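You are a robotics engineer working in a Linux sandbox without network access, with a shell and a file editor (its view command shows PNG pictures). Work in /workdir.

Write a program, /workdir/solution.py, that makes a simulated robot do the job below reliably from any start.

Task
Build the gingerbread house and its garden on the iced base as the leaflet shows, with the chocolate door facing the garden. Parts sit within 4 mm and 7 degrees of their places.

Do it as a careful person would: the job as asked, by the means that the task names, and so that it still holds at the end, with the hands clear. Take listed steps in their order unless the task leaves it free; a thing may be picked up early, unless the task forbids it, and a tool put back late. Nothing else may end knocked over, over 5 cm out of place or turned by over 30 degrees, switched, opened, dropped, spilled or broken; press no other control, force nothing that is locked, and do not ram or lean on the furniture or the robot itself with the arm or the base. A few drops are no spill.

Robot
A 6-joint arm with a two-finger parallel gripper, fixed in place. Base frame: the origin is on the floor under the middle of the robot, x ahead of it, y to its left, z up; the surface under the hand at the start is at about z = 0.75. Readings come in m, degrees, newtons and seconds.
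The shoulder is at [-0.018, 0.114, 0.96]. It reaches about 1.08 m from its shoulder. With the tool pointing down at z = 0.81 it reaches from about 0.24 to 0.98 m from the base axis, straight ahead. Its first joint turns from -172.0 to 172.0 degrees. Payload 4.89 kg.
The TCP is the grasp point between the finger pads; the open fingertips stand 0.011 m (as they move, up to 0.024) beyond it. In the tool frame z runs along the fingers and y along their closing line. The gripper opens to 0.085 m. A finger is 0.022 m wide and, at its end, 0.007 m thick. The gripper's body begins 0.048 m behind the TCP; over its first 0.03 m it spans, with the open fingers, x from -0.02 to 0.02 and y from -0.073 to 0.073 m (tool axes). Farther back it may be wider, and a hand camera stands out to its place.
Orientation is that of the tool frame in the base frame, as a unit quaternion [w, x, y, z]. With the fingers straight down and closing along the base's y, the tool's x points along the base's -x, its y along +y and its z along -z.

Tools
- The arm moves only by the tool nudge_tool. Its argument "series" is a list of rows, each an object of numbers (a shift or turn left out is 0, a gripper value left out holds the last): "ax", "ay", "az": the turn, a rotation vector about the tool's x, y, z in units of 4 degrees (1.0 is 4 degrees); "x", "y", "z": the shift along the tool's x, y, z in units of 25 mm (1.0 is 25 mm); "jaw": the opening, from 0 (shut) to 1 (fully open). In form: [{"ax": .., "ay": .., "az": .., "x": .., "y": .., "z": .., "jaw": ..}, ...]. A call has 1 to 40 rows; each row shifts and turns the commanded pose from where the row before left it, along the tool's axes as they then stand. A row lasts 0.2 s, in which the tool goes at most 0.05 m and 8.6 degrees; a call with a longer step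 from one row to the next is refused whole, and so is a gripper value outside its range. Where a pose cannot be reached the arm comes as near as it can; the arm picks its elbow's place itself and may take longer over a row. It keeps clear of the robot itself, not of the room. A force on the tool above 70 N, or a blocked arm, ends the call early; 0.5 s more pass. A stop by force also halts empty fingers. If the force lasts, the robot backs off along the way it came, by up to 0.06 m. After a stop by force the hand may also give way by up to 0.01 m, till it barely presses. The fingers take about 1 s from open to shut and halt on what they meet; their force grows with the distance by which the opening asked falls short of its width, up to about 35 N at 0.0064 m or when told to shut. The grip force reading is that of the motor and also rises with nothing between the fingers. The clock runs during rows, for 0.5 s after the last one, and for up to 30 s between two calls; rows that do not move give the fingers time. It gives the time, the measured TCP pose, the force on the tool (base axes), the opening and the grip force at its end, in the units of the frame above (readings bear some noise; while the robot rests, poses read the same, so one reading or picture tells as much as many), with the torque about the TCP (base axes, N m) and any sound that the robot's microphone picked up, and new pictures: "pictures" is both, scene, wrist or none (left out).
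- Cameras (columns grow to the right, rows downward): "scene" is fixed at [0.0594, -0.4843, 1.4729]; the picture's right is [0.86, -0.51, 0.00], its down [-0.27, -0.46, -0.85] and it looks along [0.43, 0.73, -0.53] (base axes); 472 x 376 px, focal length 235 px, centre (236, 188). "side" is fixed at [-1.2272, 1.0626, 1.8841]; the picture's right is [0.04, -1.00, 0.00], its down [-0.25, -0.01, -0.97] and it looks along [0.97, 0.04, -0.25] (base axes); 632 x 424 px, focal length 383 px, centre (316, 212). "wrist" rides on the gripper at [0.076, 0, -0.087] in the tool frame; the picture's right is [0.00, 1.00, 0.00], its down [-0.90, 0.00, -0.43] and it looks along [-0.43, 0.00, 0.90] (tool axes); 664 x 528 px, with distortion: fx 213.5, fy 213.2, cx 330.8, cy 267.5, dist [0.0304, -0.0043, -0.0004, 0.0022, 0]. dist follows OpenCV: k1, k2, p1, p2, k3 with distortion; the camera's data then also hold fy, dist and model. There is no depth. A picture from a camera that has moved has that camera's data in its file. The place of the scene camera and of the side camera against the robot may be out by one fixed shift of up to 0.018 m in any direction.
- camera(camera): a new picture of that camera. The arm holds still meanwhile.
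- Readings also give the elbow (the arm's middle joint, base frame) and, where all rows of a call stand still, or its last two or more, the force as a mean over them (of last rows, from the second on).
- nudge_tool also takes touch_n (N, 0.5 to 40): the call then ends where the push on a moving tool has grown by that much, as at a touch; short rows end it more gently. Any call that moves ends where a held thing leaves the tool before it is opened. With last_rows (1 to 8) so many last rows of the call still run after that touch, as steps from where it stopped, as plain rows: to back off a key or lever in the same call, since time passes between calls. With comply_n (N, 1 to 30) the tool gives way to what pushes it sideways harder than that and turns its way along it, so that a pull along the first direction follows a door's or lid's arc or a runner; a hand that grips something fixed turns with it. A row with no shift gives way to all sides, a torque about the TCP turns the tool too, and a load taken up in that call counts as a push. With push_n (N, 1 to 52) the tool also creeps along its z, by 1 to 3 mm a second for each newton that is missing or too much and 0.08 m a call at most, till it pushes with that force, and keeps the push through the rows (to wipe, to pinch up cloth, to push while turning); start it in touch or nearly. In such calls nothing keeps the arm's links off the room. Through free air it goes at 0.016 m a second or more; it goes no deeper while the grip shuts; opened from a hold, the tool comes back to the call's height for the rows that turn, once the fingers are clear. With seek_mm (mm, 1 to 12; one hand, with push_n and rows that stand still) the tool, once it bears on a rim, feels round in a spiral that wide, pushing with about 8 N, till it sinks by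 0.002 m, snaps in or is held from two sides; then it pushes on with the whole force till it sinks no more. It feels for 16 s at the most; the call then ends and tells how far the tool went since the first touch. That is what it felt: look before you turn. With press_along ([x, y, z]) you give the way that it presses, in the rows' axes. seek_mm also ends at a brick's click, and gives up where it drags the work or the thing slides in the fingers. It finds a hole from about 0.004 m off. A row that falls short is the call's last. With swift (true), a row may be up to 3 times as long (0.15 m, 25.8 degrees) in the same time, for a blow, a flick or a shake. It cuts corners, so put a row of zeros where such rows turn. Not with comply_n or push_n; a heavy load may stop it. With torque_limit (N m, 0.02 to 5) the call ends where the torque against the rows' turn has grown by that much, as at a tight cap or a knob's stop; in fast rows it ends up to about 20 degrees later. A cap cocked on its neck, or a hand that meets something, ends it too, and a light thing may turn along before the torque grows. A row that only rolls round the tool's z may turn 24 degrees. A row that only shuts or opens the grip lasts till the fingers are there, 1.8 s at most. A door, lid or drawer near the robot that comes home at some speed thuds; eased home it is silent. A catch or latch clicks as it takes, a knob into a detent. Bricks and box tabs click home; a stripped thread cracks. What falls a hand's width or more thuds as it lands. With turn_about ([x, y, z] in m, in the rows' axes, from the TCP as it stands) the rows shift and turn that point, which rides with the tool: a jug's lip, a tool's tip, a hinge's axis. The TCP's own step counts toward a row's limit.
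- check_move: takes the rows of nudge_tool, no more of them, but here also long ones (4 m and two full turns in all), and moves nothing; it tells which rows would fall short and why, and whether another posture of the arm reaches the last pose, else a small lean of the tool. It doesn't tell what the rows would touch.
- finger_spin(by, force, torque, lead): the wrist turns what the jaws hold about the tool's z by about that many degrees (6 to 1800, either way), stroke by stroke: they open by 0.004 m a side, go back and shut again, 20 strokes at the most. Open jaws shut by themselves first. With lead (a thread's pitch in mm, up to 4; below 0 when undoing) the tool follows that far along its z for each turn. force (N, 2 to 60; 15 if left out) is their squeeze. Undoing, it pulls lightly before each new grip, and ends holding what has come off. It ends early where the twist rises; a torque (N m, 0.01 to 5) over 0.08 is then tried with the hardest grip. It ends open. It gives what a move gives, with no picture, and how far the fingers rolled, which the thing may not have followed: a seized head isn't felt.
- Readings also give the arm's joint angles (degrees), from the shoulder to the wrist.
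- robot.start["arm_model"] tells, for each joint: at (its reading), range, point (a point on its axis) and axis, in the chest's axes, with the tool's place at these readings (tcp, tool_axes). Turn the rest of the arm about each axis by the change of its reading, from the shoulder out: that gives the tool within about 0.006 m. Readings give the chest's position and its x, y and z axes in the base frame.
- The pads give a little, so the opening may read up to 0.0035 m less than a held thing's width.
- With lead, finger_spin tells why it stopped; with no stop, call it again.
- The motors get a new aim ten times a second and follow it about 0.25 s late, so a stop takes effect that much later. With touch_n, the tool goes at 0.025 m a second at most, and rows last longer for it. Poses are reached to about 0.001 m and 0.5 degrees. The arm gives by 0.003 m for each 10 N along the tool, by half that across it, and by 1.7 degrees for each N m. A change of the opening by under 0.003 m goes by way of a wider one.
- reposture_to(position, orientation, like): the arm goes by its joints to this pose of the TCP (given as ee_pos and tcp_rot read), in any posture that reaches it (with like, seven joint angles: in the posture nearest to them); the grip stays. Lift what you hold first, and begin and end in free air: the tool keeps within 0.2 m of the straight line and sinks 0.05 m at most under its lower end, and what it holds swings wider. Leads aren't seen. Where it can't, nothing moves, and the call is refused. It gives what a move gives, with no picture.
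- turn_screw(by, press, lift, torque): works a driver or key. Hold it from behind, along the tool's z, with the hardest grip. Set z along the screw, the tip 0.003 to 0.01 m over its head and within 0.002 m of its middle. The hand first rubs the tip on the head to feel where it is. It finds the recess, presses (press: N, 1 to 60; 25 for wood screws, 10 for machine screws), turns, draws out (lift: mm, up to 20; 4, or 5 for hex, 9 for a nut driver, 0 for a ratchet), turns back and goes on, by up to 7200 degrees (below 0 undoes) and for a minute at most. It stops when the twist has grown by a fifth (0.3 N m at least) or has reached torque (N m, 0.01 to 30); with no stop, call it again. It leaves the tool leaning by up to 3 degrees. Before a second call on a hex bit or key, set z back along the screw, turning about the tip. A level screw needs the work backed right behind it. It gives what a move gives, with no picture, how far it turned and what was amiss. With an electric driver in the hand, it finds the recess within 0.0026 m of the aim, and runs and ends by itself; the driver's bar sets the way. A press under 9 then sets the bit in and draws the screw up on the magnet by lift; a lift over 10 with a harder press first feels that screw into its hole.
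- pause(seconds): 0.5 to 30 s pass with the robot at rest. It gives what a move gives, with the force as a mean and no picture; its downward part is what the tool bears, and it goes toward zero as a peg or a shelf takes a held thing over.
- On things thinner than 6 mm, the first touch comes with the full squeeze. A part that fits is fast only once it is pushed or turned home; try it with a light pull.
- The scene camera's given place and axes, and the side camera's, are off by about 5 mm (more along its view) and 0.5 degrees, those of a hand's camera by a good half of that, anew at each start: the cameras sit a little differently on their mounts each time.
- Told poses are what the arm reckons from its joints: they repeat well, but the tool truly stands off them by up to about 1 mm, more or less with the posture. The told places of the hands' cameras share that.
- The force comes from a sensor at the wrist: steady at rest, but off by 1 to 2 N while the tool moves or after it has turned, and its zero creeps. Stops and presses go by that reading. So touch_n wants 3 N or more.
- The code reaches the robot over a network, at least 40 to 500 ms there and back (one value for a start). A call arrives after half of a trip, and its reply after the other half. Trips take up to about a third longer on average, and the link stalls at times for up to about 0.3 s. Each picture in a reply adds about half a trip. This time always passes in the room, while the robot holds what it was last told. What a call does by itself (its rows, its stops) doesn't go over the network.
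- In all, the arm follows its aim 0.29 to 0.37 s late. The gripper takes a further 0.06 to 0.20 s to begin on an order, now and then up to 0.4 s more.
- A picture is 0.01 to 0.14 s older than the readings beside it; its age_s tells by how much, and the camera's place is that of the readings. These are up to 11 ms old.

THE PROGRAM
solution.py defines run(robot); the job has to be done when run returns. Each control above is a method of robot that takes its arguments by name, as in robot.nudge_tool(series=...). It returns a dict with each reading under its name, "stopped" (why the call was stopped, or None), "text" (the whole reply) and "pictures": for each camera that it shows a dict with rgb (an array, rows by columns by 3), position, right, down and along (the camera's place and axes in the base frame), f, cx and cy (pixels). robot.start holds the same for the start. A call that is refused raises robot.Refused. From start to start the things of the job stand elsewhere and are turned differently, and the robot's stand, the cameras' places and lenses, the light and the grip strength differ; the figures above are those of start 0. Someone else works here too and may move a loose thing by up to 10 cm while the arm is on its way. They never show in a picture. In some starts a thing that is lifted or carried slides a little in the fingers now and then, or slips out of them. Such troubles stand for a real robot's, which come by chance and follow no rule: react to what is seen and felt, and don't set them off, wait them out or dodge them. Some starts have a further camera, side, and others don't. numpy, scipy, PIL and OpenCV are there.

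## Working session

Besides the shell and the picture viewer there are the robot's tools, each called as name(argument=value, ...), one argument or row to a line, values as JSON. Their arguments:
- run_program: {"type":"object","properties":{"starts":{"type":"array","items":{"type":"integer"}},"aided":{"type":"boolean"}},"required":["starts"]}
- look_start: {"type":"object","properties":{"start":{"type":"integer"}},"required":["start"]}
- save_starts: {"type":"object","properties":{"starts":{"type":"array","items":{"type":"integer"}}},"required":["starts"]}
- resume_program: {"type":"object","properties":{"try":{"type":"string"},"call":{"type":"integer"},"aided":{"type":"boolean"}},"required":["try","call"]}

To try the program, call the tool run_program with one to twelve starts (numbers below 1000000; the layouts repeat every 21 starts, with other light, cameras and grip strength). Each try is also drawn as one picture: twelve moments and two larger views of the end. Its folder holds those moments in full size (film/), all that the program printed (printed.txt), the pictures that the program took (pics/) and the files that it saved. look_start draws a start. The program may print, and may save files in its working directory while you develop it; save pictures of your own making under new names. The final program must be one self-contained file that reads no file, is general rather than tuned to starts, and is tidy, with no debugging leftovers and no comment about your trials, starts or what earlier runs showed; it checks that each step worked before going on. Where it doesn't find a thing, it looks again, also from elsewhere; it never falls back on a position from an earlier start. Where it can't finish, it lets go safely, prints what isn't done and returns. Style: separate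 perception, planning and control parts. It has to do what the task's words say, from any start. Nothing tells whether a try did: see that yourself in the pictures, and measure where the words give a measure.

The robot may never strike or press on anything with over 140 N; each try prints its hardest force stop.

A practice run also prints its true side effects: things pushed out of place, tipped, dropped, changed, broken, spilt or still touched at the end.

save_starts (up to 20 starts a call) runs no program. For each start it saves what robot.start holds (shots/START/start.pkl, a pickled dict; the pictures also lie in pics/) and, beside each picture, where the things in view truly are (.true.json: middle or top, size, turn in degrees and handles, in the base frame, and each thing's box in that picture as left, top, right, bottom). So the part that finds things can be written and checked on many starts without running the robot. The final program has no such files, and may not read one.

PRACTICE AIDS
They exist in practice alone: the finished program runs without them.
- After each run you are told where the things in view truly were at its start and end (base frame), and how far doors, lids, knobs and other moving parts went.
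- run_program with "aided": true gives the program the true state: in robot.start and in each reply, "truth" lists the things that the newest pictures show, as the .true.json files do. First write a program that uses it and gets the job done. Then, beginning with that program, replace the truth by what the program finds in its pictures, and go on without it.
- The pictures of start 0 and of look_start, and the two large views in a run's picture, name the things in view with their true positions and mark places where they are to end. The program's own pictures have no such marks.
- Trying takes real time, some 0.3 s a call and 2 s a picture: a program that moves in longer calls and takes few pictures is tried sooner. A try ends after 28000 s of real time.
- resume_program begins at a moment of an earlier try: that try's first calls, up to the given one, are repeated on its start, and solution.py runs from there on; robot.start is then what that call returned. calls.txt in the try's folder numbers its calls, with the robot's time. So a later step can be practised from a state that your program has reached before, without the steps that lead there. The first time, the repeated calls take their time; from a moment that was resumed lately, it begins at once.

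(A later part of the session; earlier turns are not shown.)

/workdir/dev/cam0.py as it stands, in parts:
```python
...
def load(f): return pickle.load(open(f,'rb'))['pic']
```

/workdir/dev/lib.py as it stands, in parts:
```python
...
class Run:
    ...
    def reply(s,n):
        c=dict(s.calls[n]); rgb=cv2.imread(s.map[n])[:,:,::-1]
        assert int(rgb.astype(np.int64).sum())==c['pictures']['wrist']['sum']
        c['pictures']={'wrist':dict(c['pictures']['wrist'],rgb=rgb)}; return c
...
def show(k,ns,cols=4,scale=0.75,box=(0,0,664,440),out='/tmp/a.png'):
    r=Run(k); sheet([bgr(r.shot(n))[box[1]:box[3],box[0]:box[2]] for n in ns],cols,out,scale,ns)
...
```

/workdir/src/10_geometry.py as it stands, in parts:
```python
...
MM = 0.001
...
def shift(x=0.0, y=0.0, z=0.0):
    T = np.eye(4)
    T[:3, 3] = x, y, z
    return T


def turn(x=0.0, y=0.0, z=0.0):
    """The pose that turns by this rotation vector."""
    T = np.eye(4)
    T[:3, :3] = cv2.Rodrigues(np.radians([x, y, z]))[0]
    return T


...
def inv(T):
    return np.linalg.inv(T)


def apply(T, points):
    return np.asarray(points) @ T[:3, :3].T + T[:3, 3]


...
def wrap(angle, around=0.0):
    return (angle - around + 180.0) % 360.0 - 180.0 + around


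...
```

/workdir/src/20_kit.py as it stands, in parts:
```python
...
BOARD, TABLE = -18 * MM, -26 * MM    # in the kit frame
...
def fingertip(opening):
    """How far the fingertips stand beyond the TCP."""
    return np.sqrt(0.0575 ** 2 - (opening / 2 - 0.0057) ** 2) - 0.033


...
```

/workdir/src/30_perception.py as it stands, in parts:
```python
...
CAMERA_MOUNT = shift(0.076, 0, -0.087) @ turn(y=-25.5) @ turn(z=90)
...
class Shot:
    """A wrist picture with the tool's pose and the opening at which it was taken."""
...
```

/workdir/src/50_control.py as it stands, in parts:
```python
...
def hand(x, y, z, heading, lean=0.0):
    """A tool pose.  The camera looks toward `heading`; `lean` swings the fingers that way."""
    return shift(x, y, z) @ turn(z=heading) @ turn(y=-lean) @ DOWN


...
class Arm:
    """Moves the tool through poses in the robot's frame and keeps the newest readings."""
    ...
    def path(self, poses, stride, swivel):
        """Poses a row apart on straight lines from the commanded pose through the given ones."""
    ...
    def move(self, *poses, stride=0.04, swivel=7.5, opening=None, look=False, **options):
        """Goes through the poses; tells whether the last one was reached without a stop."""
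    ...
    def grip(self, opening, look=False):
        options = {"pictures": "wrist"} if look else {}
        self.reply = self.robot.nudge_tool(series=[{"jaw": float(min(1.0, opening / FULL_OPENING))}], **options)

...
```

```bash
cd /workdir && cat src/60_job.py src/90_debug.py dev/build.sh dev/lib.py; sed -n '/^class Job/,$p' runs/007_start0/solution.py | head -150
```

```text
class Job:
    def __init__(self, robot):
        self.arm, self.kit, self.mount = Arm(robot), None, CAMERA_MOUNT
    def go(self,*poses,**k): return self.arm.move(*[self.kit@p for p in poses],**k)
    def look(self,*poses,**k):
        self.go(*poses,look=True,**k); return Shot(self.arm.reply,self.mount)
    def survey(self):
        self.kit,score=spot_base(Shot(self.arm.reply)); note('spot',score)
        s=self.look(hand(0,0.02,0.2,90,-15)); self.kit,score=spot_base(s); note('spot',score)
        shots=[self.look(p) for p in (hand(0.05,-0.01,0.11,0,-10),hand(0,0.04,0.08,90,-20),hand(0,-0.02,0.12,90,20),hand(-0.05,-0.01,0.11,180,-10))]
        self.kit,self.mount,share=calibrate(shots,self.kit); note('cal',six(self.kit),six(inv(CAMERA_MOUNT)@self.mount),share)
    def transfer(self,name,rest,seat,grasp,opening,approach,carry=0.13,release=0.016):
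        note(name)
        g=rest@grasp; up=lambda T,z:shift(0,0,z-T[2,3])@T
        self.go(up(inv(self.kit)@self.arm.goal,0.15),up(g,0.15),opening=opening)
        self.look(shift(0,0,0.04)@g)
        self.go(g,stride=0.01,touch_n=5)
        self.arm.grip(0,look=True)
        self.go(shift(0,0,0.02)@g,stride=0.005)
        s=seat@grasp; z=max(carry+grasp[2,3]-0.03,s[2,3]+approach+0.02)
        self.look(up(g,z),stride=0.03)
        sh=self.look(up(s@shift(0,0,-approach),z),s@shift(0,0,-approach),stride=0.03)
        at,n=register(sh,self.kit); note('reg',six(inv(self.kit)@at),n)
        s=inv(self.kit)@at@s
        ok=self.go(s@shift(0,0,0.002),stride=0.003,touch_n=5,look=True); note('depth',six(inv(s)@inv(self.kit)@self.arm.pose))
        self.arm.grip(release)
        self.look(inv(self.kit)@self.arm.goal@shift(0,0,-0.05),stride=0.015)
def run(robot):
    j=Job(robot); j.survey()
    T=fingertip(0.008); top=lambda h,d:hand(0,0,h-d+T,0); R=lambda x:shift(x,0.055,BOARD)@turn(z=90)
    def test(name,g,w,shorts,hold=0):
        up=lambda T,z:shift(0,0,z-T[2,3])@T
        j.go(up(inv(j.kit)@j.arm.goal,0.14),up(g,0.14),opening=w+0.012); j.go(g,stride=0.02)
        for d in shorts:
            j.arm.grip(max(0,w-d*MM)); a=j.arm.reply; b=robot.pause(seconds=hold) if hold else a
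            j.arm.grip(w+0.007,look=name in('roof','pop'))
            print(name,d,a['width'],a['gripper_force'],b['width'],b['gripper_force'],'crash' in a['text'],'crash' in b['text'])
            if 'crash' in a['text']: break
    test('tree',R(0.18)@top(0.082,0.03),0.008,(0.5,1,1.5,2,2.5,3,3.5,4,4.5,5,6))
    test('fence',R(0.275)@top(0.045,0.02),0.008,(1,2,2.5,3,3.5,4,4.5,5,6))
    test('pop',hand(0.28,-0.05,0.034+0.016,90),0.024,(0.5,1,1.5,2,2.5,3,4,5,6),4)
    test('roof',shift(-0.195,-0.11,BOARD)@hand(0,0,0.011+fingertip(0.02),90),0.022,(0,1,1.5,2,2.5,3,3.5,4,5,6),4)
    j.go(hand(-0.195,-0.11,0.14,90))


# ---- debug wrapper
import pickle as _pk, time as _tm, traceback as _tb
np.set_printoptions(precision=2, suppress=True, floatmode='fixed', sign=' ', linewidth=200)
_LOG = open("log.txt", "w")
def note(*a):
    print(*a, file=_LOG, flush=True)
def six(T): return np.r_[T[:3, 3] * 1000, rotvec(T)]
class _Spy:
    def __init__(s, robot):
        s._r = robot; s.start = robot.start; s.Refused = robot.Refused; s.calls = []; s.n = 0; s.job = None
    def __getattr__(s, name):
        f = getattr(s._r, name)
        def g(**k):
            o = f(**k); s.n += 1
            d = {a: b for a, b in o.items() if a != 'pictures'}
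            d['pictures'] = {c: {a: b for a, b in p.items() if a != 'rgb'} for c, p in (o.get('pictures') or {}).items()}
            for c, p in d['pictures'].items(): p['sum'] = int(np.asarray(o['pictures'][c]['rgb'], np.int64).sum())
            d['call'] = name; d['args'] = k; d['n'] = s.n
            j = getattr(s, 'job', None)
            if j is not None and getattr(j, 'kit', None) is not None:
                d['kit'] = j.kit; d['mount'] = j.mount
                T = inv(j.kit) @ reading_pose(o); where = f"{T[:3,3]*1000} h{bearing(-T[:3,0]):.0f}"
            else: where = str(o.get('ee_pos'))
            s.calls.append(d)
            extra = [l for l in o['text'].split('\n') if l.split(':')[0] not in ('time','ee_pos','tcp_rot','wrist_force','wrist_torque','width','gripper_force','joint angles','elbow','chest position','chest axes','pictures') and not l.startswith(('joints allow','truth'))]
            if name != 'check_move':
                note(f"  #{s.n} t{o.get('time')} {name[:5]}{len(k.get('series',[])) or ''} {where} F{o.get('wrist_force')} w{o.get('width')} g{o.get('gripper_force')}", 'PIC' if d['pictures'] else '', *[f'{a}={b}' for a, b in k.items() if a not in ('series','pictures','camera')], *extra)
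            return o
        return g
_run = run
_init = Job.__init__
def _init2(self, robot):
    robot.job = self; _init(self, robot)
Job.__init__ = _init2
def run(robot):
    spy = _Spy(robot); t = _tm.time()
    try: _run(spy)
    except Exception:
        note(_tb.format_exc()); raise
    finally:
        _pk.dump(spy.calls, open('calls.pkl', 'wb')); note('real time', _tm.time() - t, 'cpu', _tm.process_time())
#!/bin/bash
cd /workdir/src
if [ "$1" = final ]; then cat [1-8]*.py | grep -v '^ *note(' > ../solution.py; else cat [1-9]*.py > ../solution.py; fi
python3 -m py_compile ../solution.py
import glob,pickle,json,os,sys,time
for _f in sorted(glob.glob('/workdir/src/[0-9]*.py')):
    if not _f.endswith('debug.py'): exec(compile(open(_f).read(),_f,'exec'))
np.set_printoptions(precision=2,suppress=True,floatmode='fixed',sign=' ',linewidth=160)
def old(f,width=0.0853,mount=None):
    d=pickle.load(open(f,'rb')); return Shot(dict(pictures=dict(wrist=d['pic']),ee_pos=d['p'],width=width),CAMERA_MOUNT if mount is None else mount)
def six(T): return np.r_[T[:3,3]*1000,rotvec(T)]
def rundir(k): return glob.glob('/workdir/runs/%03d_*'%k)[0] if isinstance(k,int) else k
class Run:
    def __init__(s,k):
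        s.dir=rundir(k); s.calls={c['n']:c for c in pickle.load(open(s.dir+'/calls.pkl','rb'))}
        s.files=sorted(glob.glob(s.dir+'/pics/*_wrist.png')); s.pics=[n for n,c in s.calls.items() if 'wrist' in c['pictures']]
        s.map=dict(zip(s.pics[::-1],s.files[::-1]))
    def reply(s,n):
        c=dict(s.calls[n]); rgb=cv2.imread(s.map[n])[:,:,::-1]
        assert int(rgb.astype(np.int64).sum())==c['pictures']['wrist']['sum']
        c['pictures']={'wrist':dict(c['pictures']['wrist'],rgb=rgb)}; return c
    @property
    def last(s): return s.calls[max(s.calls)]
    @property
    def kit(s): return s.last['kit']
    def shot(s,n): return Shot(s.reply(n),s.last['mount'])
def bgr(shot,gain=1.3): return np.ascontiguousarray(np.clip(shot.rgb[:,:,::-1]*gain,0,255).astype(np.uint8))
def sheet(ims,cols=3,out='/tmp/a.png',scale=1,labels=None):
    ims=[cv2.resize(i,None,fx=scale,fy=scale,interpolation=cv2.INTER_CUBIC if scale>=1 else cv2.INTER_AREA) for i in ims]
    h=max(i.shape[0] for i in ims); w=max(i.shape[1] for i in ims); W=np.zeros((-(-len(ims)//cols)*h,cols*w,3),np.uint8)
    for k,i in enumerate(ims):
        if labels: cv2.putText(i,str(labels[k]),(4,16),0,0.55,(0,255,255),2)
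        W[k//cols*h:k//cols*h+i.shape[0],k%cols*w:k%cols*w+i.shape[1]]=i
    cv2.imwrite(out,W)
def show(k,ns,cols=4,scale=0.75,box=(0,0,664,440),out='/tmp/a.png'):
    r=Run(k); sheet([bgr(r.shot(n))[box[1]:box[3],box[0]:box[2]] for n in ns],cols,out,scale,ns)
def overlay(shot,things,box=None,scale=3,others=(),gain=1.5):
    box=box or (0,0,664,528); im=cv2.resize(bgr(shot,gain)[box[1]:box[3],box[0]:box[2]],None,fx=scale,fy=scale,interpolation=cv2.INTER_CUBIC)
    for shape,at in things:
        for pr in shape.prisms:
            P,_,N=pr.edges(0.001); seen=shot.sees(apply(at,P+N*0.0003),list(things)+list(others))
            for u in (shot.project(apply(at,P[seen]))-box[:2]+0.5)*scale-0.5: cv2.circle(im,tuple(np.round(u).astype(int)),1,(255,255,0),-1)
    return im
def rect(shot,at,xr,zr,res=0.00017,gain=1.8,y=0):
    import cam0
    class C:
        pic={'rgb':shot.rgb.astype(np.uint8)}; proj=staticmethod(shot.project)
    return cam0.ortho(C,apply(at,[0,y,0]),at[:3,0],at[:3,2],xr,zr,res,gain)
class Job:
    def __init__(self, robot):
        self.arm, self.kit, self.mount = Arm(robot), None, CAMERA_MOUNT
    def go(self,*poses,**k): return self.arm.move(*[self.kit@p for p in poses],**k)
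    def look(self,*poses,**k):
        self.go(*poses,look=True,**k); return Shot(self.arm.reply,self.mount)
    def survey(self):
        self.kit,score=spot_base(Shot(self.arm.reply)); note('spot',score)
        s=self.look(hand(0,0.02,0.2,90,-15)); self.kit,score=spot_base(s); note('spot',score)
        shots=[self.look(p) for p in (hand(0.05,-0.01,0.11,0,-10),hand(0,0.04,0.08,90,-20),hand(0,-0.02,0.12,90,20),hand(-0.05,-0.01,0.11,180,-10))]
        self.kit,self.mount,share=calibrate(shots,self.kit); note('cal',six(self.kit),six(inv(CAMERA_MOUNT)@self.mount),share)
    def transfer(self,name,rest,seat,grasp,opening,approach,carry=0.13,release=0.016):
        note(name)
        g=rest@grasp; up=lambda T,z:shift(0,0,z-T[2,3])@T
        self.go(up(inv(self.kit)@self.arm.goal,0.15),up(g,0.15),opening=opening)
        self.look(shift(0,0,0.04)@g)
        self.go(g,stride=0.01,touch_n=5)
        self.arm.grip(0,look=True)
        self.go(shift(0,0,0.02)@g,stride=0.005)
        s=seat@grasp; z=max(carry+grasp[2,3]-0.03,s[2,3]+approach+0.02)
        self.look(up(g,z),stride=0.03)
        sh=self.look(up(s@shift(0,0,-approach),z),s@shift(0,0,-approach),stride=0.03)
        at,n=register(sh,self.kit); note('reg',six(inv(self.kit)@at),n)
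        s=inv(self.kit)@at@s
        ok=self.go(s@shift(0,0,0.002),stride=0.003,touch_n=5,look=True); note('depth',six(inv(s)@inv(self.kit)@self.arm.pose))
        self.arm.grip(release)
        self.look(inv(self.kit)@self.arm.goal@shift(0,0,-0.05),stride=0.015)
def run(robot):
    j=Job(robot); j.survey()
    j.look(hand(-0.36,0.055,0.16,90),hand(-0.36,0.055,0.12,0,15))
    j.look(hand(-0.36,0.055,0.18,90),hand(0.38,0.055,0.18,180),hand(0.36,0.055,0.06,180,30))
    j.look(hand(0.36,0.055,0.12,180,30),hand(0.25,-0.12,0.12,90,30),hand(0.25,-0.13,0.05,90,35))
    T=fingertip(0.008)
    top=lambda h,d:hand(0,0,h-d+T,0)
    R=lambda x:shift(x,0.055,BOARD)@turn(z=90)
    for x,sx in((-0.18,0.043),(-0.225,-0.043)):
        j.transfer('wall',R(x),shift(sx,0.04,-0.01)@turn(z=90),top(0.073,0.018),0.02,0.016,0.09)
    for x,sy in((-0.275,-0.003),(-0.325,0.083)):
        j.transfer('gable',R(x),shift(0,sy,0)@turn(z=180),top(0.101,0.026),0.02,0.07,0.11)
    for x,side in((-0.195,1),(-0.32,-1)):
        sx,sz=on_slope(47,0)
        j.transfer('roof',shift(x,-0.11,BOARD),shift(side*sx*MM,0.04,sz*MM)@turn(y=side*PITCH),hand(0,0,0.011+fingertip(0.02),90),0.04,0.02,0.17,0.034)
    j.transfer('candy',shift(0.25,-0.13,-0.006)@turn(z=-90),shift(0,0.04,0.110),hand(0,0,-0.003+fingertip(0.012),90),0.026,0.01,0.15,0.02)
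    for x,sx,h in((0.18,-0.086,0),(0.225,0.086,180)):
        j.transfer('tree',R(x),shift(sx,-0.05,-0.01)@turn(z=h),top(0.082,0.03),0.02,0.016,0.14)
    for x,sx,h in((0.275,-0.062,0),(0.32,0.062,180)):
        j.transfer('fence',R(x),shift(sx,-0.103,-0.01)@turn(z=h),top(0.045,0.02),0.02,0.016,0.14)
    j.look(hand(0,-0.1,0.17,90),hand(0,-0.12,0.15,90,20))


# ---- debug wrapper
import pickle as _pk, time as _tm, traceback as _tb
np.set_printoptions(precision=2, suppress=True, floatmode='fixed', sign=' ', linewidth=200)
_LOG = open("log.txt", "w")
def note(*a):
    print(*a, file=_LOG, flush=True)
def six(T): return np.r_[T[:3, 3] * 1000, rotvec(T)]
class _Spy:
    def __init__(s, robot):
        s._r = robot; s.start = robot.start; s.Refused = robot.Refused; s.calls = []; s.n = 0; s.job = None
    def __getattr__(s, name):
        f = getattr(s._r, name)
        def g(**k):
            o = f(**k); s.n += 1
            d = {a: b for a, b in o.items() if a != 'pictures'}
            d['pictures'] = {c: {a: b for a, b in p.items() if a != 'rgb'} for c, p in (o.get('pictures') or {}).items()}
            for c, p in d['pictures'].items(): p['sum'] = int(np.asarray(o['pictures'][c]['rgb'], np.int64).sum())
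            d['call'] = name; d['args'] = k; d['n'] = s.n
            j = getattr(s, 'job', None)
            if j is not None and getattr(j, 'kit', None) is not None:
                d['kit'] = j.kit; d['mount'] = j.mount
                T = inv(j.kit) @ reading_pose(o); where = f"{T[:3,3]*1000} h{bearing(-T[:3,0]):.0f}"
            else: where = str(o.get('ee_pos'))
            s.calls.append(d)
            extra = [l for l in o['text'].split('\n') if l.split(':')[0] not in ('time','ee_pos','tcp_rot','wrist_force','wrist_torque','width','gripper_force','joint angles','elbow','chest position','chest axes','pictures') and not l.startswith(('joints allow','truth'))]
            if name != 'check_move':
                note(f"  #{s.n} t{o.get('time')} {name[:5]}{len(k.get('series',[])) or ''} {where} F{o.get('wrist_force')} w{o.get('width')} g{o.get('gripper_force')}", 'PIC' if d['pictures'] else '', *[f'{a}={b}' for a, b in k.items() if a not in ('series','pictures','camera')], *extra)
            return o
        return g
_run = run
_init = Job.__init__
def _init2(self, robot):
    robot.job = self; _init(self, robot)
Job.__init__ = _init2
def run(robot):
    spy = _Spy(robot); t = _tm.time()
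    try: _run(spy)
    except Exception:
        note(_tb.format_exc()); raise
    finally:
        _pk.dump(spy.calls, open('calls.pkl', 'wb')); note('real time', _tm.time() - t, 'cpu', _tm.process_time())
```

View /workdir/start0/pics/000_wrist.png

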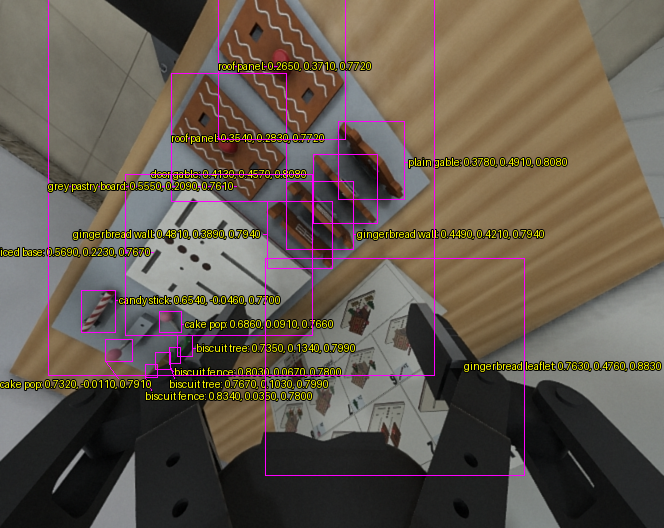

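```bash
cd /workdir && ls runs/007_start0 runs/008_start0 runs/008_start0/film; ls shots/0 shots/0/pics; cat runs/008_start0/printed.txt; python3 -c "
import json
d=json.load(open('shots/0/pics/000_wrist.true.json')) if __import__('os').path.exists('shots/0/pics/000_wrist.true.json') else None
print(json.dumps(d)[:3000])"; nproc; free -g
```

```text
runs/007_start0:
calls.pkl
calls.txt
film
film.png
log.txt
pics
printed.txt
solution.py

runs/008_start0:
calls.pkl
calls.txt
film
film.png
log.txt
pics
printed.txt
solution.py

runs/008_start0/film:
00_0s.png
01_15s.png
02_35s.png
03_48s.png
04_68s.png
05_83s.png
06_108s.png
07_123s.png
08_148s.png
09_170s.png
10_203s.png
11_223s.png
shots/0:
pics
start.pkl

shots/0/pics:
000_scene.json
000_scene.png
000_scene.true.json
000_side.json
000_side.png
000_side.true.json
000_wrist.json
000_wrist.png
000_wrist.true.json
tree 0.5 0.0084 0.1 0.0084 0.1 False False
tree 1 0.008 2.9 0.008 2.9 False False
tree 1.5 0.008 6.8 0.008 6.8 False False
tree 2 0.008 7.5 0.008 7.5 False False
tree 2.5 0.0105 20.4 0.0105 20.4 True True
fence 1 0.008 3.0 0.008 3.0 False False
fence 2 0.008 6.8 0.008 6.8 False False
fence 2.5 0.0111 21.5 0.0111 21.5 True True
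pop 0.5 0.0235 0.3 0.0235 0.5 False False
pop 1 0.0235 0.7 0.0235 0.4 False False
pop 1.5 0.0229 0.5 0.0229 0.7 False False
pop 2 0.0225 0.6 0.0225 1.1 False False
pop 2.5 0.0212 0.0 0.0212 0.0 False False
pop 3 0.0212 0.1 0.0212 0.0 False False
pop 4 0.0204 0.1 0.0204 0.1 False False
pop 5 0.0185 2.9 0.0185 1.8 False False
pop 6 0.0189 2.1 0.0189 2.0 False False
roof 0 0.0229 1.5 0.0225 0.7 False False
roof 1 0.0221 4.3 0.0221 4.3 False False
roof 1.5 0.0216 6.0 0.0216 6.8 False False
roof 2 0.0216 7.2 0.0216 7.7 False False
roof 2.5 0.0216 8.7 0.0216 8.3 False False
roof 3 0.0216 11.1 0.0216 10.4 False False
roof 3.5 0.0216 10.9 0.0216 11.0 False False
roof 4 0.0212 14.7 0.0212 14.4 False False
roof 5 0.0212 19.3 0.0212 18.5 False False
roof 6 0.0212 19.6 0.0212 19.6 False False
{"time_s": 0.0, "things": [{"name": "gingerbread wall", "centre": [0.481, 0.389, 0.794], "size": [0.125, 0.008, 0.073], "yaw": -135.0, "tilt": 0, "foot_top_z": [0.758, 0.831], "box": [267, 201, 332, 268]}, {"name": "door gable", "centre": [0.413, 0.457, 0.808], "size": [0.125, 0.011, 0.101], "yaw": -135.0, "tilt": 0, "foot_top_z": [0.758, 0.859], "box": [313, 154, 377, 223]}, {"name": "roof panel", "centre": [0.354, 0.283, 0.772], "size": [0.092, 0.136, 0.028], "yaw": 135.0, "tilt": 0, "foot_top_z": [0.758, 0.786], "box": [171, 73, 286, 201]}, {"name": "biscuit tree", "centre": [0.735, 0.134, 0.799], "size": [0.052, 0.008, 0.082], "yaw": -135.0, "tilt": 0, "foot_top_z": [0.758, 0.84], "box": [177, 335, 192, 356]}, {"name": "biscuit fence", "centre": [0.803, 0.067, 0.78], "size": [0.06, 0.008, 0.045], "yaw": -135.0, "tilt": 0, "foot_top_z": [0.758, 0.803], "box": [155, 352, 170, 369]}, {"name": "cake pop", "centre": [0.686, 0.091, 0.766], "size": [0.024, 0.024, 0.062], "yaw": -84.0, "tilt": 79,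 "foot_top_z": [0.749, 0.784], "box": [159, 311, 181, 332]}, {"name": "gingerbread wall", "centre": [0.449, 0.421, 0.794], "size": [0.125, 0.008, 0.073], "yaw": -135.0, "tilt": 0, "foot_top_z": [0.758, 0.831], "box": [286, 181, 353, 249]}, {"name": "plain gable", "centre": [0.378, 0.491, 0.808], "size": [0.125, 0.008, 0.101], "yaw": -135.0, "tilt": 0, "foot_top_z": [0.758, 0.859], "box": [338, 121, 404, 199]}, {"name": "roof panel", "centre": [0.265, 0.371, 0.772], "size": [0.092, 0.136, 0.028], "yaw": 135.0, "tilt": 0, "foot_top_z": [0.758, 0.786], "box": [218, -2, 345, 139]}, {"name": "biscuit tree", "centre": [0.767, 0.103, 0.799], "size": [0.052, 0.008, 0.082], "yaw": -135.0, "tilt": 0, "foot_top_z": [0.758, 0.84], "box": [169, 347, 180, 363]}, {"name": "biscuit fence", "centre": [0.834, 0.035, 0.78], "size": [0.06, 0.008, 0.045], "yaw": -135.0, "tilt": 0, "foot_top_z": [0.758, 0.803], "box": [145, 364, 157, 377]}, {"name": "cake pop", "centre": [0.732, -0.011, 0.791], "size": [0.024, 0.024, 0.062], "yaw": 135.0, "tilt": 0, "foot_top_z": [0.76, 0.822], "box": [105, 339, 132, 361]}, {"name": "candy stick", "centre": [0.654, -0.046, 0.77], "size": [0.012, 0.012, 0.13], "yaw": 45.0, "tilt": 90, "foot_top_z": [0.764, 0.776], "box": [81, 290, 115, 332]}, {"name": "iced base", "centre": [0.569, 0.223, 0.767], "size": [0.24, 0.25, 0.018], "yaw": -45.0, "tilt": 0, "foot_top_z": [0.758, 0.776], "box": [125, 174, 312, 335]}, {"name": "gingerbread leaflet", "centre": [0.763, 0.476, 0.883], "size": [0.42, 0.193, 0.265], "yaw": -41.0, "tilt": 0, "foot_top_z": [0.75, 1.015], "box": [265, 258, 524, 475]}, {"name": "grey pastry board", "centre": [0.555, 0.209, 0.761], "size": [0.76, 0.34, 0.022], "yaw": -45.0, "tilt": 0, "foot_top_z": [0.75, 0.772], "box": [48, -4, 434, 375]}]}
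2
               total        used        free      shared  buff/cache   available
Mem:               3           0           3           0           0           3
Swap:              0           0           0
```

```bash
cd /workdir && grep -n "" runs/008_start0/log.txt | sed -n '40,80p' | cut -c1-200; cd dev && python3 -c "
from lib import *
r=Run(8); print(r.pics)
"
```

```text
40:  #37 t86.4 nudge1 [279.65 -50.15  50.07] h90 F[-0.3, -0.5, 1.0] w0.0225 g0.6  mean force: [-0.25, -0.42, 0.92]
41:  #38 t91.2 pause [279.65 -50.15  50.07] h90 F[-0.3, -0.5, 1.0] w0.0225 g1.1  seconds=4 mean force: [-0.24, -0.49, 0.95]
42:  #39 t92.5 nudge1 [279.65 -50.15  50.07] h90 F[-0.3, -0.7, 0.7] w0.0309 g0.1 PIC mean force: [-0.25, -0.54, 0.76]
43:  #40 t95.0 nudge1 [279.58 -50.07  50.47] h90 F[-0.5, -0.6, 0.8] w0.0212 g0.0  mean force: [-0.39, -0.31, 0.95] stopped in row 1: the held thing left the tool; the commanded pose is now the measure
44:  #41 t99.8 pause [279.58 -50.07  50.47] h90 F[-0.7, -0.3, 0.8] w0.0212 g0.0  seconds=4 mean force: [-0.43, -0.31, 0.72]
45:  #42 t101.2 nudge1 [279.58 -50.07  50.47] h90 F[-0.6, -0.2, 0.8] w0.0313 g0.1 PIC mean force: [-0.56, -0.22, 0.73]
46:  #43 t102.9 nudge1 [279.58 -50.07  50.47] h90 F[-0.6, -0.3, 0.9] w0.0212 g0.1  mean force: [-0.53, -0.24, 0.79]
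47:  #44 t107.7 pause [279.58 -50.07  50.47] h90 F[-0.6, -0.3, 0.8] w0.0212 g0.0  seconds=4 mean force: [-0.54, -0.25, 0.83]
48:  #45 t109.0 nudge1 [279.58 -50.07  50.47] h90 F[-0.5, -0.2, 0.8] w0.0313 g0.1 PIC mean force: [-0.72, -0.32, 0.72]
49:  #46 t110.7 nudge1 [279.58 -50.07  50.47] h90 F[-0.6, 0.0, 0.8] w0.0204 g0.1  mean force: [-0.6, -0.24, 0.77]
50:  #47 t115.5 pause [279.58 -50.07  50.47] h90 F[-0.7, -0.3, 0.8] w0.0204 g0.1  seconds=4 mean force: [-0.64, -0.23, 0.78]
51:  #48 t116.9 nudge1 [279.58 -50.07  50.47] h90 F[-0.7, -0.1, 0.6] w0.0313 g0.0 PIC mean force: [-0.64, -0.25, 0.77]
52:  #49 t118.7 nudge1 [279.51 -49.86  50.57] h90 F[-0.5, -0.3, 0.8] w0.0185 g2.9  mean force: [-0.62, -0.27, 0.87]
53:  #50 t123.5 pause [279.51 -49.86  50.57] h90 F[-0.4, -0.5, 1.0] w0.0185 g1.8  seconds=4 mean force: [-0.47, -0.36, 0.92]
54:  #51 t124.8 nudge1 [279.51 -49.86  50.57] h90 F[-0.3, -0.4, 0.5] w0.0309 g0.2 PIC mean force: [-0.41, -0.47, 0.81]
55:  #52 t126.8 nudge1 [279.51 -49.86  50.67] h90 F[-0.5, -0.1, 0.9] w0.0189 g2.1  mean force: [-0.55, -0.39, 0.87]
56:  #53 t131.6 pause [279.51 -49.86  50.67] h90 F[-0.5, -0.4, 1.1] w0.0189 g2.0  seconds=4 mean force: [-0.52, -0.37, 1.02]
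57:  #54 t133.1 nudge1 [279.51 -49.86  50.67] h90 F[-0.4, -0.5, 0.7] w0.0315 g0.2 PIC mean force: [-0.44, -0.47, 0.79]
58:  #55 t137.6 nudge17 [-195.65 -110.29  140.47] h90 F[-0.5, -0.6, 0.9] w0.0344 g0.0  mean force: [-0.92, -0.13, 0.78]
59:  #56 t140.4 nudge9 [-195.72 -110.93   17.97] h90 F[-0.6, -0.3, 1.3] w0.0344 g0.1  mean force: [-0.49, -0.38, 0.92]
60:  #57 t141.7 nudge1 [-195.65 -111.00   18.17] h90 F[-0.4, -0.8, 1.3] w0.0229 g1.5  mean force: [-0.51, -0.63, 1.29]
61:  #58 t146.5 pause [-195.65 -111.00   18.07] h90 F[-0.4, -0.8, 1.6] w0.0225 g0.7  seconds=4 mean force: [-0.26, -0.75, 1.45]
62:  #59 t147.9 nudge1 [-195.65 -111.00   18.07] h90 F[-0.7, -0.5, 1.1] w0.0283 g0.1 PIC mean force: [-0.56, -0.54, 1.16]
63:  #60 t149.4 nudge1 [-195.65 -111.00   18.17] h90 F[-0.7, -0.5, 0.9] w0.0221 g4.3  mean force: [-0.71, -0.42, 1.09]
64:  #61 t154.2 pause [-195.65 -111.00   18.17] h90 F[-0.9, -0.4, 1.0] w0.0221 g4.3  seconds=4 mean force: [-0.77, -0.42, 1.06]
65:  #62 t155.6 nudge1 [-195.65 -111.00   18.17] h90 F[-0.8, -0.4, 0.8] w0.0288 g0.0 PIC mean force: [-0.84, -0.42, 0.92]
66:  #63 t157.1 nudge1 [-195.65 -111.00   18.17] h90 F[-0.8, -0.3, 1.1] w0.0216 g6.0  mean force: [-0.9, -0.38, 0.93]
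67:  #64 t161.9 pause [-195.65 -111.00   18.17] h90 F[-1.1, -0.3, 0.8] w0.0216 g6.8  seconds=4 mean force: [-0.9, -0.36, 1.07]
68:  #65 t163.3 nudge1 [-195.65 -111.00   17.67] h90 F[-0.9, -0.4, 0.8] w0.0292 g0.0 PIC mean force: [-0.85, -0.39, 1.11]
69:  #66 t165.0 nudge1 [-195.65 -111.00   17.77] h90 F[-0.9, -0.3, 1.1] w0.0216 g7.2  mean force: [-0.95, -0.29, 1.1]
70:  #67 t169.8 pause [-195.65 -111.00   17.77] h90 F[-1.2, -0.4, 1.1] w0.0216 g7.7  seconds=4 mean force: [-0.9, -0.39, 1.17]
71:  #68 t171.2 nudge1 [-195.65 -111.00   17.77] h90 F[-1.0, -0.4, 1.1] w0.0292 g0.0 PIC mean force: [-0.85, -0.42, 1.0]
72:  #69 t172.7 nudge1 [-195.65 -111.00   17.87] h90 F[-1.1, -0.3, 0.9] w0.0216 g8.7  mean force: [-0.9, -0.42, 1.04]
73:  #70 t177.5 pause [-195.65 -111.00   17.87] h90 F[-0.9, -0.4, 1.0] w0.0216 g8.3  seconds=4 mean force: [-0.95, -0.39, 0.99]
74:  #71 t178.8 nudge1 [-195.65 -111.00   17.87] h90 F[-1.0, -0.2, 0.6] w0.0292 g0.1 PIC mean force: [-0.95, -0.36, 0.83]
75:  #72 t180.3 nudge1 [-195.65 -111.00   17.87] h90 F[-1.1, -0.2, 0.9] w0.0216 g11.1  mean force: [-0.95, -0.32, 0.89]
76:  #73 t185.2 pause [-195.65 -111.00   17.87] h90 F[-0.9, -0.6, 1.1] w0.0216 g10.4  seconds=4 mean force: [-0.79, -0.35, 0.82]
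77:  #74 t187.2 nudge1 [-195.65 -111.00   17.87] h90 F[-0.7, -0.3, 0.8] w0.0288 g0.0 PIC mean force: [-0.69, -0.42, 0.86]
78:  #75 t189.6 nudge1 [-195.65 -111.00   17.87] h90 F[-0.5, -0.3, 1.1] w0.0216 g10.9  mean force: [-0.52, -0.4, 0.89]
79:  #76 t194.4 pause [-195.65 -111.00   17.87] h90 F[-0.6, -0.3, 0.8] w0.0216 g11.0  seconds=4 mean force: [-0.39, -0.35, 0.84]
80:  #77 t196.0 nudge1 [-195.65 -111.00   17.87] h90 F[-0.6, -0.4, 0.8] w0.0288 g0.1 PIC mean force: [-0.57, -0.32, 0.86]
[1, 2, 3, 4, 5, 30, 33, 36, 39, 42, 45, 48, 51, 54, 59, 62, 65, 68, 71, 74, 77, 80, 83, 86]
```

```bash
cd /workdir && python3 - <<'E'
import json,glob,numpy as np
for s in range(20):
    th={}
    for f in glob.glob(f'shots/{s}/pics/*.true.json'):
        for t in json.load(open(f))['things']: th[(t['name'],tuple(t['centre']))]=t
    b=[t for t in th.values() if t['name']=='iced base']
    if not b: print(s,'nobase'); continue
    b=b[0]; a=np.radians(b['yaw']); R=np.array([[np.cos(a),np.sin(a)],[-np.sin(a),np.cos(a)]])
    print(s,b['centre'][:2],b['yaw'],[( (R@(np.array(t['centre'][:2])-b['centre'][:2])*1000).round().tolist(),round((t['centre'][2]-0.776)*1000),t['yaw'],t['tilt']) for t in th.values() if t['name']=='cake pop'])
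E
sed -n '40,46p' runs/008_start0/log.txt
```

```text
0 [0.569, 0.223] -45.0 [([176.0, -11.0], -10, -84.0, 79), ([281.0, -50.0], 15, 135.0, 0)]
1 [0.64, 0.364] -45.0 [([63.0, -179.0], -10, -113.0, 79), ([146.0, 80.0], -10, 134.0, 79)]
2 [0.534, 0.258] -45.0 [([177.0, -33.0], -10, 72.0, 79), ([279.0, -50.0], 15, 135.0, 0)]
3 nobase
4 [0.569, 0.364] -45.0 [([197.0, -75.0], -3, -74.0, 100), ([-11.0, -188.0], -15, -81.0, 89)]
5 nobase
6 nobase
7 [0.499, 0.223] -45.0 [([214.0, -8.0], -10, -153.0, 79), ([176.0, 127.0], -10, -26.0, 79)]
8 [0.569, 0.223] -45.0 [([192.0, -180.0], -12, 148.0, 74)]
9 [0.499, 0.293] -45.0 [([163.0, 120.0], -10, -57.0, 79), ([126.0, -158.0], -10, -24.0, 79)]
10 [0.569, 0.223] -45.0 [([197.0, -78.0], -10, -129.0, 79), ([180.0, -162.0], -10, 41.0, 79)]
11 nobase
12 [0.675, 0.258] -45.0 [([167.0, -98.0], -10, -130.0, 79), ([78.0, -192.0], -14, -98.0, 89)]
13 [0.534, 0.258] -45.0 [([182.0, -49.0], -4, -113.0, 98), ([211.0, -92.0], -10, -132.0, 79)]
14 [0.534, 0.329] -45.0 [([-39.0, -169.0], -10, -148.0, 79), ([156.0, -146.0], -10, -150.0, 79)]
15 nobase
16 nobase
17 [0.675, 0.258] -45.0 [([163.0, -63.0], -10, 112.0, 79), ([280.0, -49.0], 15, 135.0, 0)]
18 nobase
19 [0.534, 0.258] -45.0 [([163.0, -78.0], -10, -123.0, 79), ([172.0, -168.0], -10, -174.0, 79)]
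  #37 t86.4 nudge1 [279.65 -50.15  50.07] h90 F[-0.3, -0.5, 1.0] w0.0225 g0.6  mean force: [-0.25, -0.42, 0.92]
  #38 t91.2 pause [279.65 -50.15  50.07] h90 F[-0.3, -0.5, 1.0] w0.0225 g1.1  seconds=4 mean force: [-0.24, -0.49, 0.95]
  #39 t92.5 nudge1 [279.65 -50.15  50.07] h90 F[-0.3, -0.7, 0.7] w0.0309 g0.1 PIC mean force: [-0.25, -0.54, 0.76]
  #40 t95.0 nudge1 [279.58 -50.07  50.47] h90 F[-0.5, -0.6, 0.8] w0.0212 g0.0  mean force: [-0.39, -0.31, 0.95] stopped in row 1: the held thing left the tool; the commanded pose is now the measured one
  #41 t99.8 pause [279.58 -50.07  50.47] h90 F[-0.7, -0.3, 0.8] w0.0212 g0.0  seconds=4 mean force: [-0.43, -0.31, 0.72]
  #42 t101.2 nudge1 [279.58 -50.07  50.47] h90 F[-0.6, -0.2, 0.8] w0.0313 g0.1 PIC mean force: [-0.56, -0.22, 0.73]
  #43 t102.9 nudge1 [279.58 -50.07  50.47] h90 F[-0.6, -0.3, 0.9] w0.0212 g0.1  mean force: [-0.53, -0.24, 0.79]
```

```bash
cd /workdir/dev && python3 -c "
from lib import *
r=Run(7); print(r.pics)
show(7,r.pics[5:9],cols=2,scale=1.2,box=(0,0,664,440))
"
```

```text
[1, 2, 3, 4, 5, 6, 7, 8, 10, 12, 14, 15, 16, 18, 20, 22, 24, 25, 26, 28, 30, 32, 34, 35, 36, 38, 40, 42, 44, 45, 46, 48, 50, 52, 54, 55, 56, 58, 60, 62, 64, 65, 66, 68, 70, 72, 74, 75, 76, 78, 80, 82, 84, 85, 86, 88, 90, 92, 94, 95, 96, 98, 100, 102, 104, 105, 106, 108, 110, 112, 114, 115, 116, 118, 119]
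```

View /tmp/a.png

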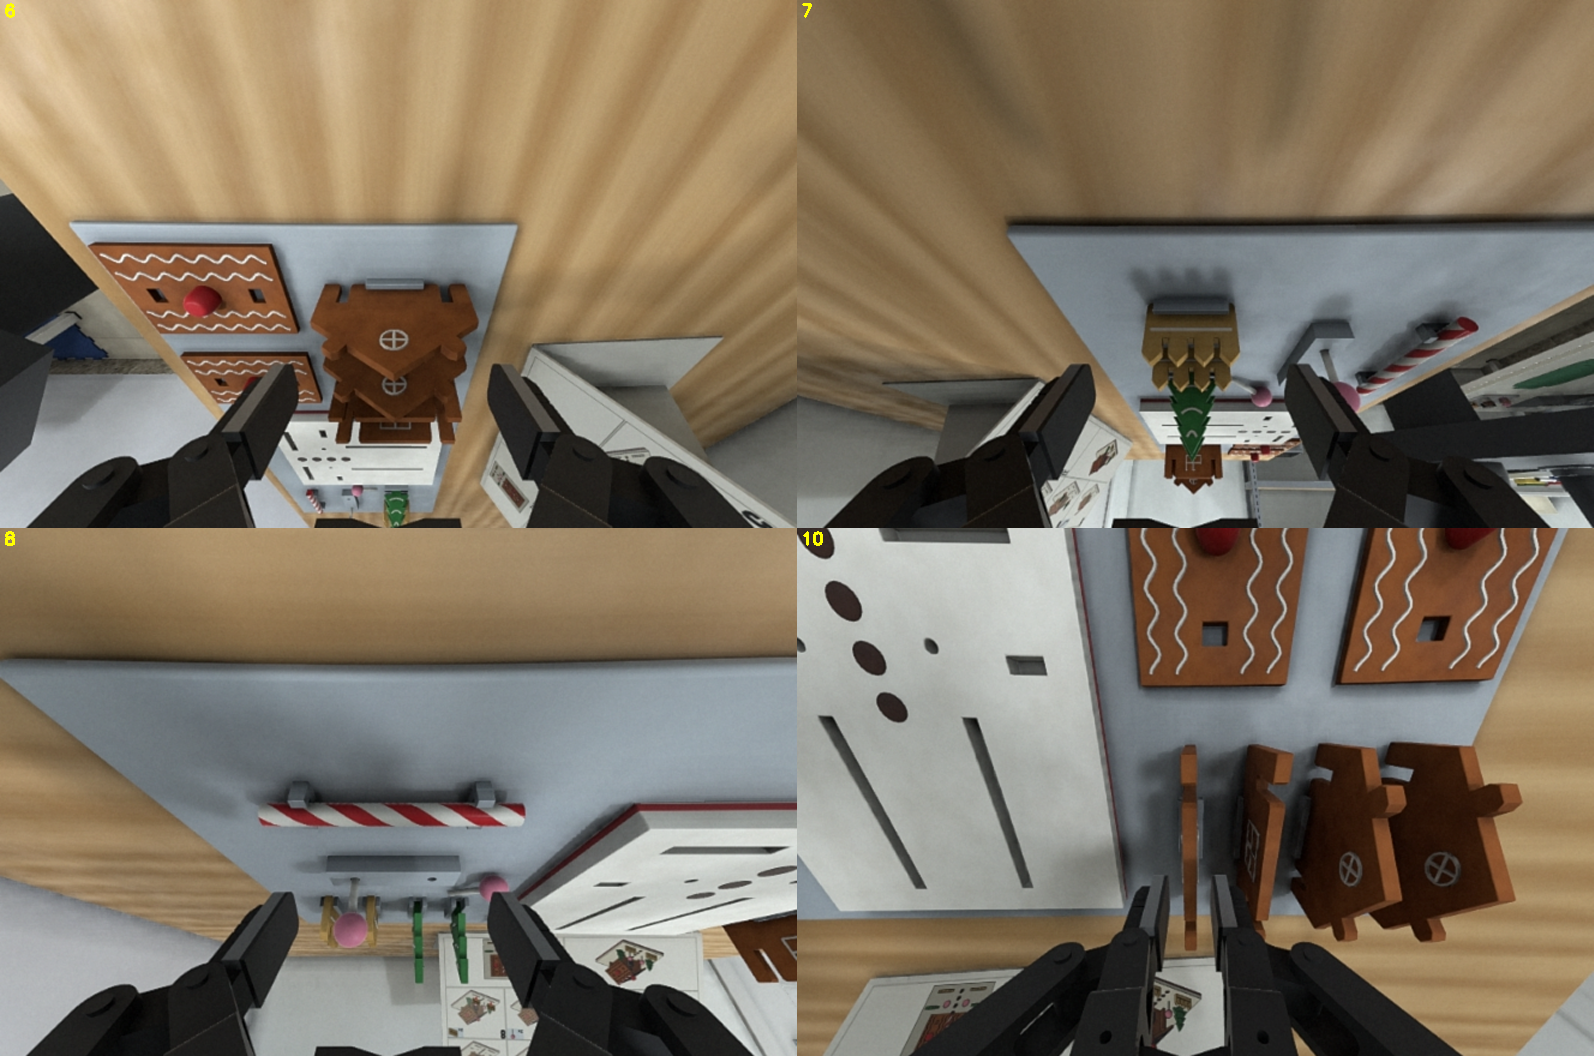

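```bash
cd /workdir && cat > src/60_job.py <<'E'
class Job:
    def __init__(self, robot):
        self.arm, self.kit, self.mount = Arm(robot), None, CAMERA_MOUNT
    def go(self,*poses,**k): return self.arm.move(*[self.kit@p for p in poses],**k)
    def look(self,*poses,**k):
        self.go(*poses,look=True,**k); return Shot(self.arm.reply,self.mount)
def run(robot):
    j=Job(robot)
    b=[t for t in robot.start['truth'] if t['name']=='iced base'][0]
    j.kit=shift(b['centre'][0],b['centre'][1],0.776)@turn(z=b['yaw'])
    def pops():
        return [(apply(inv(j.kit),t['centre'])*1000,t['size'],t['yaw']+45,t['tilt']) for t in j.arm.reply.get('truth',[]) if t['name']=='cake pop']
    up=lambda T,z:shift(0,0,z-T[2,3])@T
    j.look(hand(0.23,-0.05,0.16,90)); P=pops(); print(P)
    mode={0.569:0,0.534:1,0.675:2}[b['centre'][0]]
    g=hand(0.28,-0.05,0.034+0.017,90)
    j.go(up(g,0.14),opening=0.034); j.go(g,stride=0.02)
    for w in ([24,23.5,23,22.6,22.2,21.8],[23,23,23,23],[22.5,22.5,22.5])[mode]:
        j.arm.grip(w*MM); a=j.arm.reply
        j.look(shift(0,0,0.006)@g,stride=0.003); c=j.arm.reply; held=[p for p in pops() if p[0][0]>260]
        j.go(g,stride=0.003); j.arm.grip(0.029,look=True)
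        print(w,a['width'],a['gripper_force'],c['width'],c['gripper_force'],a['stopped'],held,[p for p in pops() if p[0][0]>260])
    j.go(up(g,0.14),opening=0.034)
    c,_,yaw,_=[p for p in P if p[3]>50][0]; d=np.array([np.cos(np.radians(yaw+90)),np.sin(np.radians(yaw+90)),0])
    ball=c*MM-0.0187*d; h=yaw+90
    if h>200 or h<-100: h=wrap(h+180)
    print('ball',ball,d,h)
    if mode==1:
        p=ball+0.026*d; g=hand(p[0],p[1],BOARD+0.0012+fingertip(0.006),h); w=0.0045
    else:
        g=hand(ball[0],ball[1],BOARD+0.005+fingertip(0.024),h); w=(0.023,0,0.0225)[mode]
    j.look(up(g,0.14)); j.go(up(g,0.05),opening=0.034 if mode!=1 else 0.016); j.look(g,stride=0.005,touch_n=4)
    j.arm.grip(w,look=True); print(j.arm.reply['width'],j.arm.reply['gripper_force'],pops())
    j.look(up(g,0.10),stride=0.01); print(j.arm.reply['width'],j.arm.reply['gripper_force'],pops())
    j.look(up(g,0.15)@turn(y=30),up(g,0.10),stride=0.04); print(j.arm.reply['width'],j.arm.reply['gripper_force'],pops())
    j.go(g,stride=0.01,touch_n=4); j.arm.grip(0.032); j.look(up(g,0.10)); print(pops())
E
dev/build.sh
```

```text
(no output)
```

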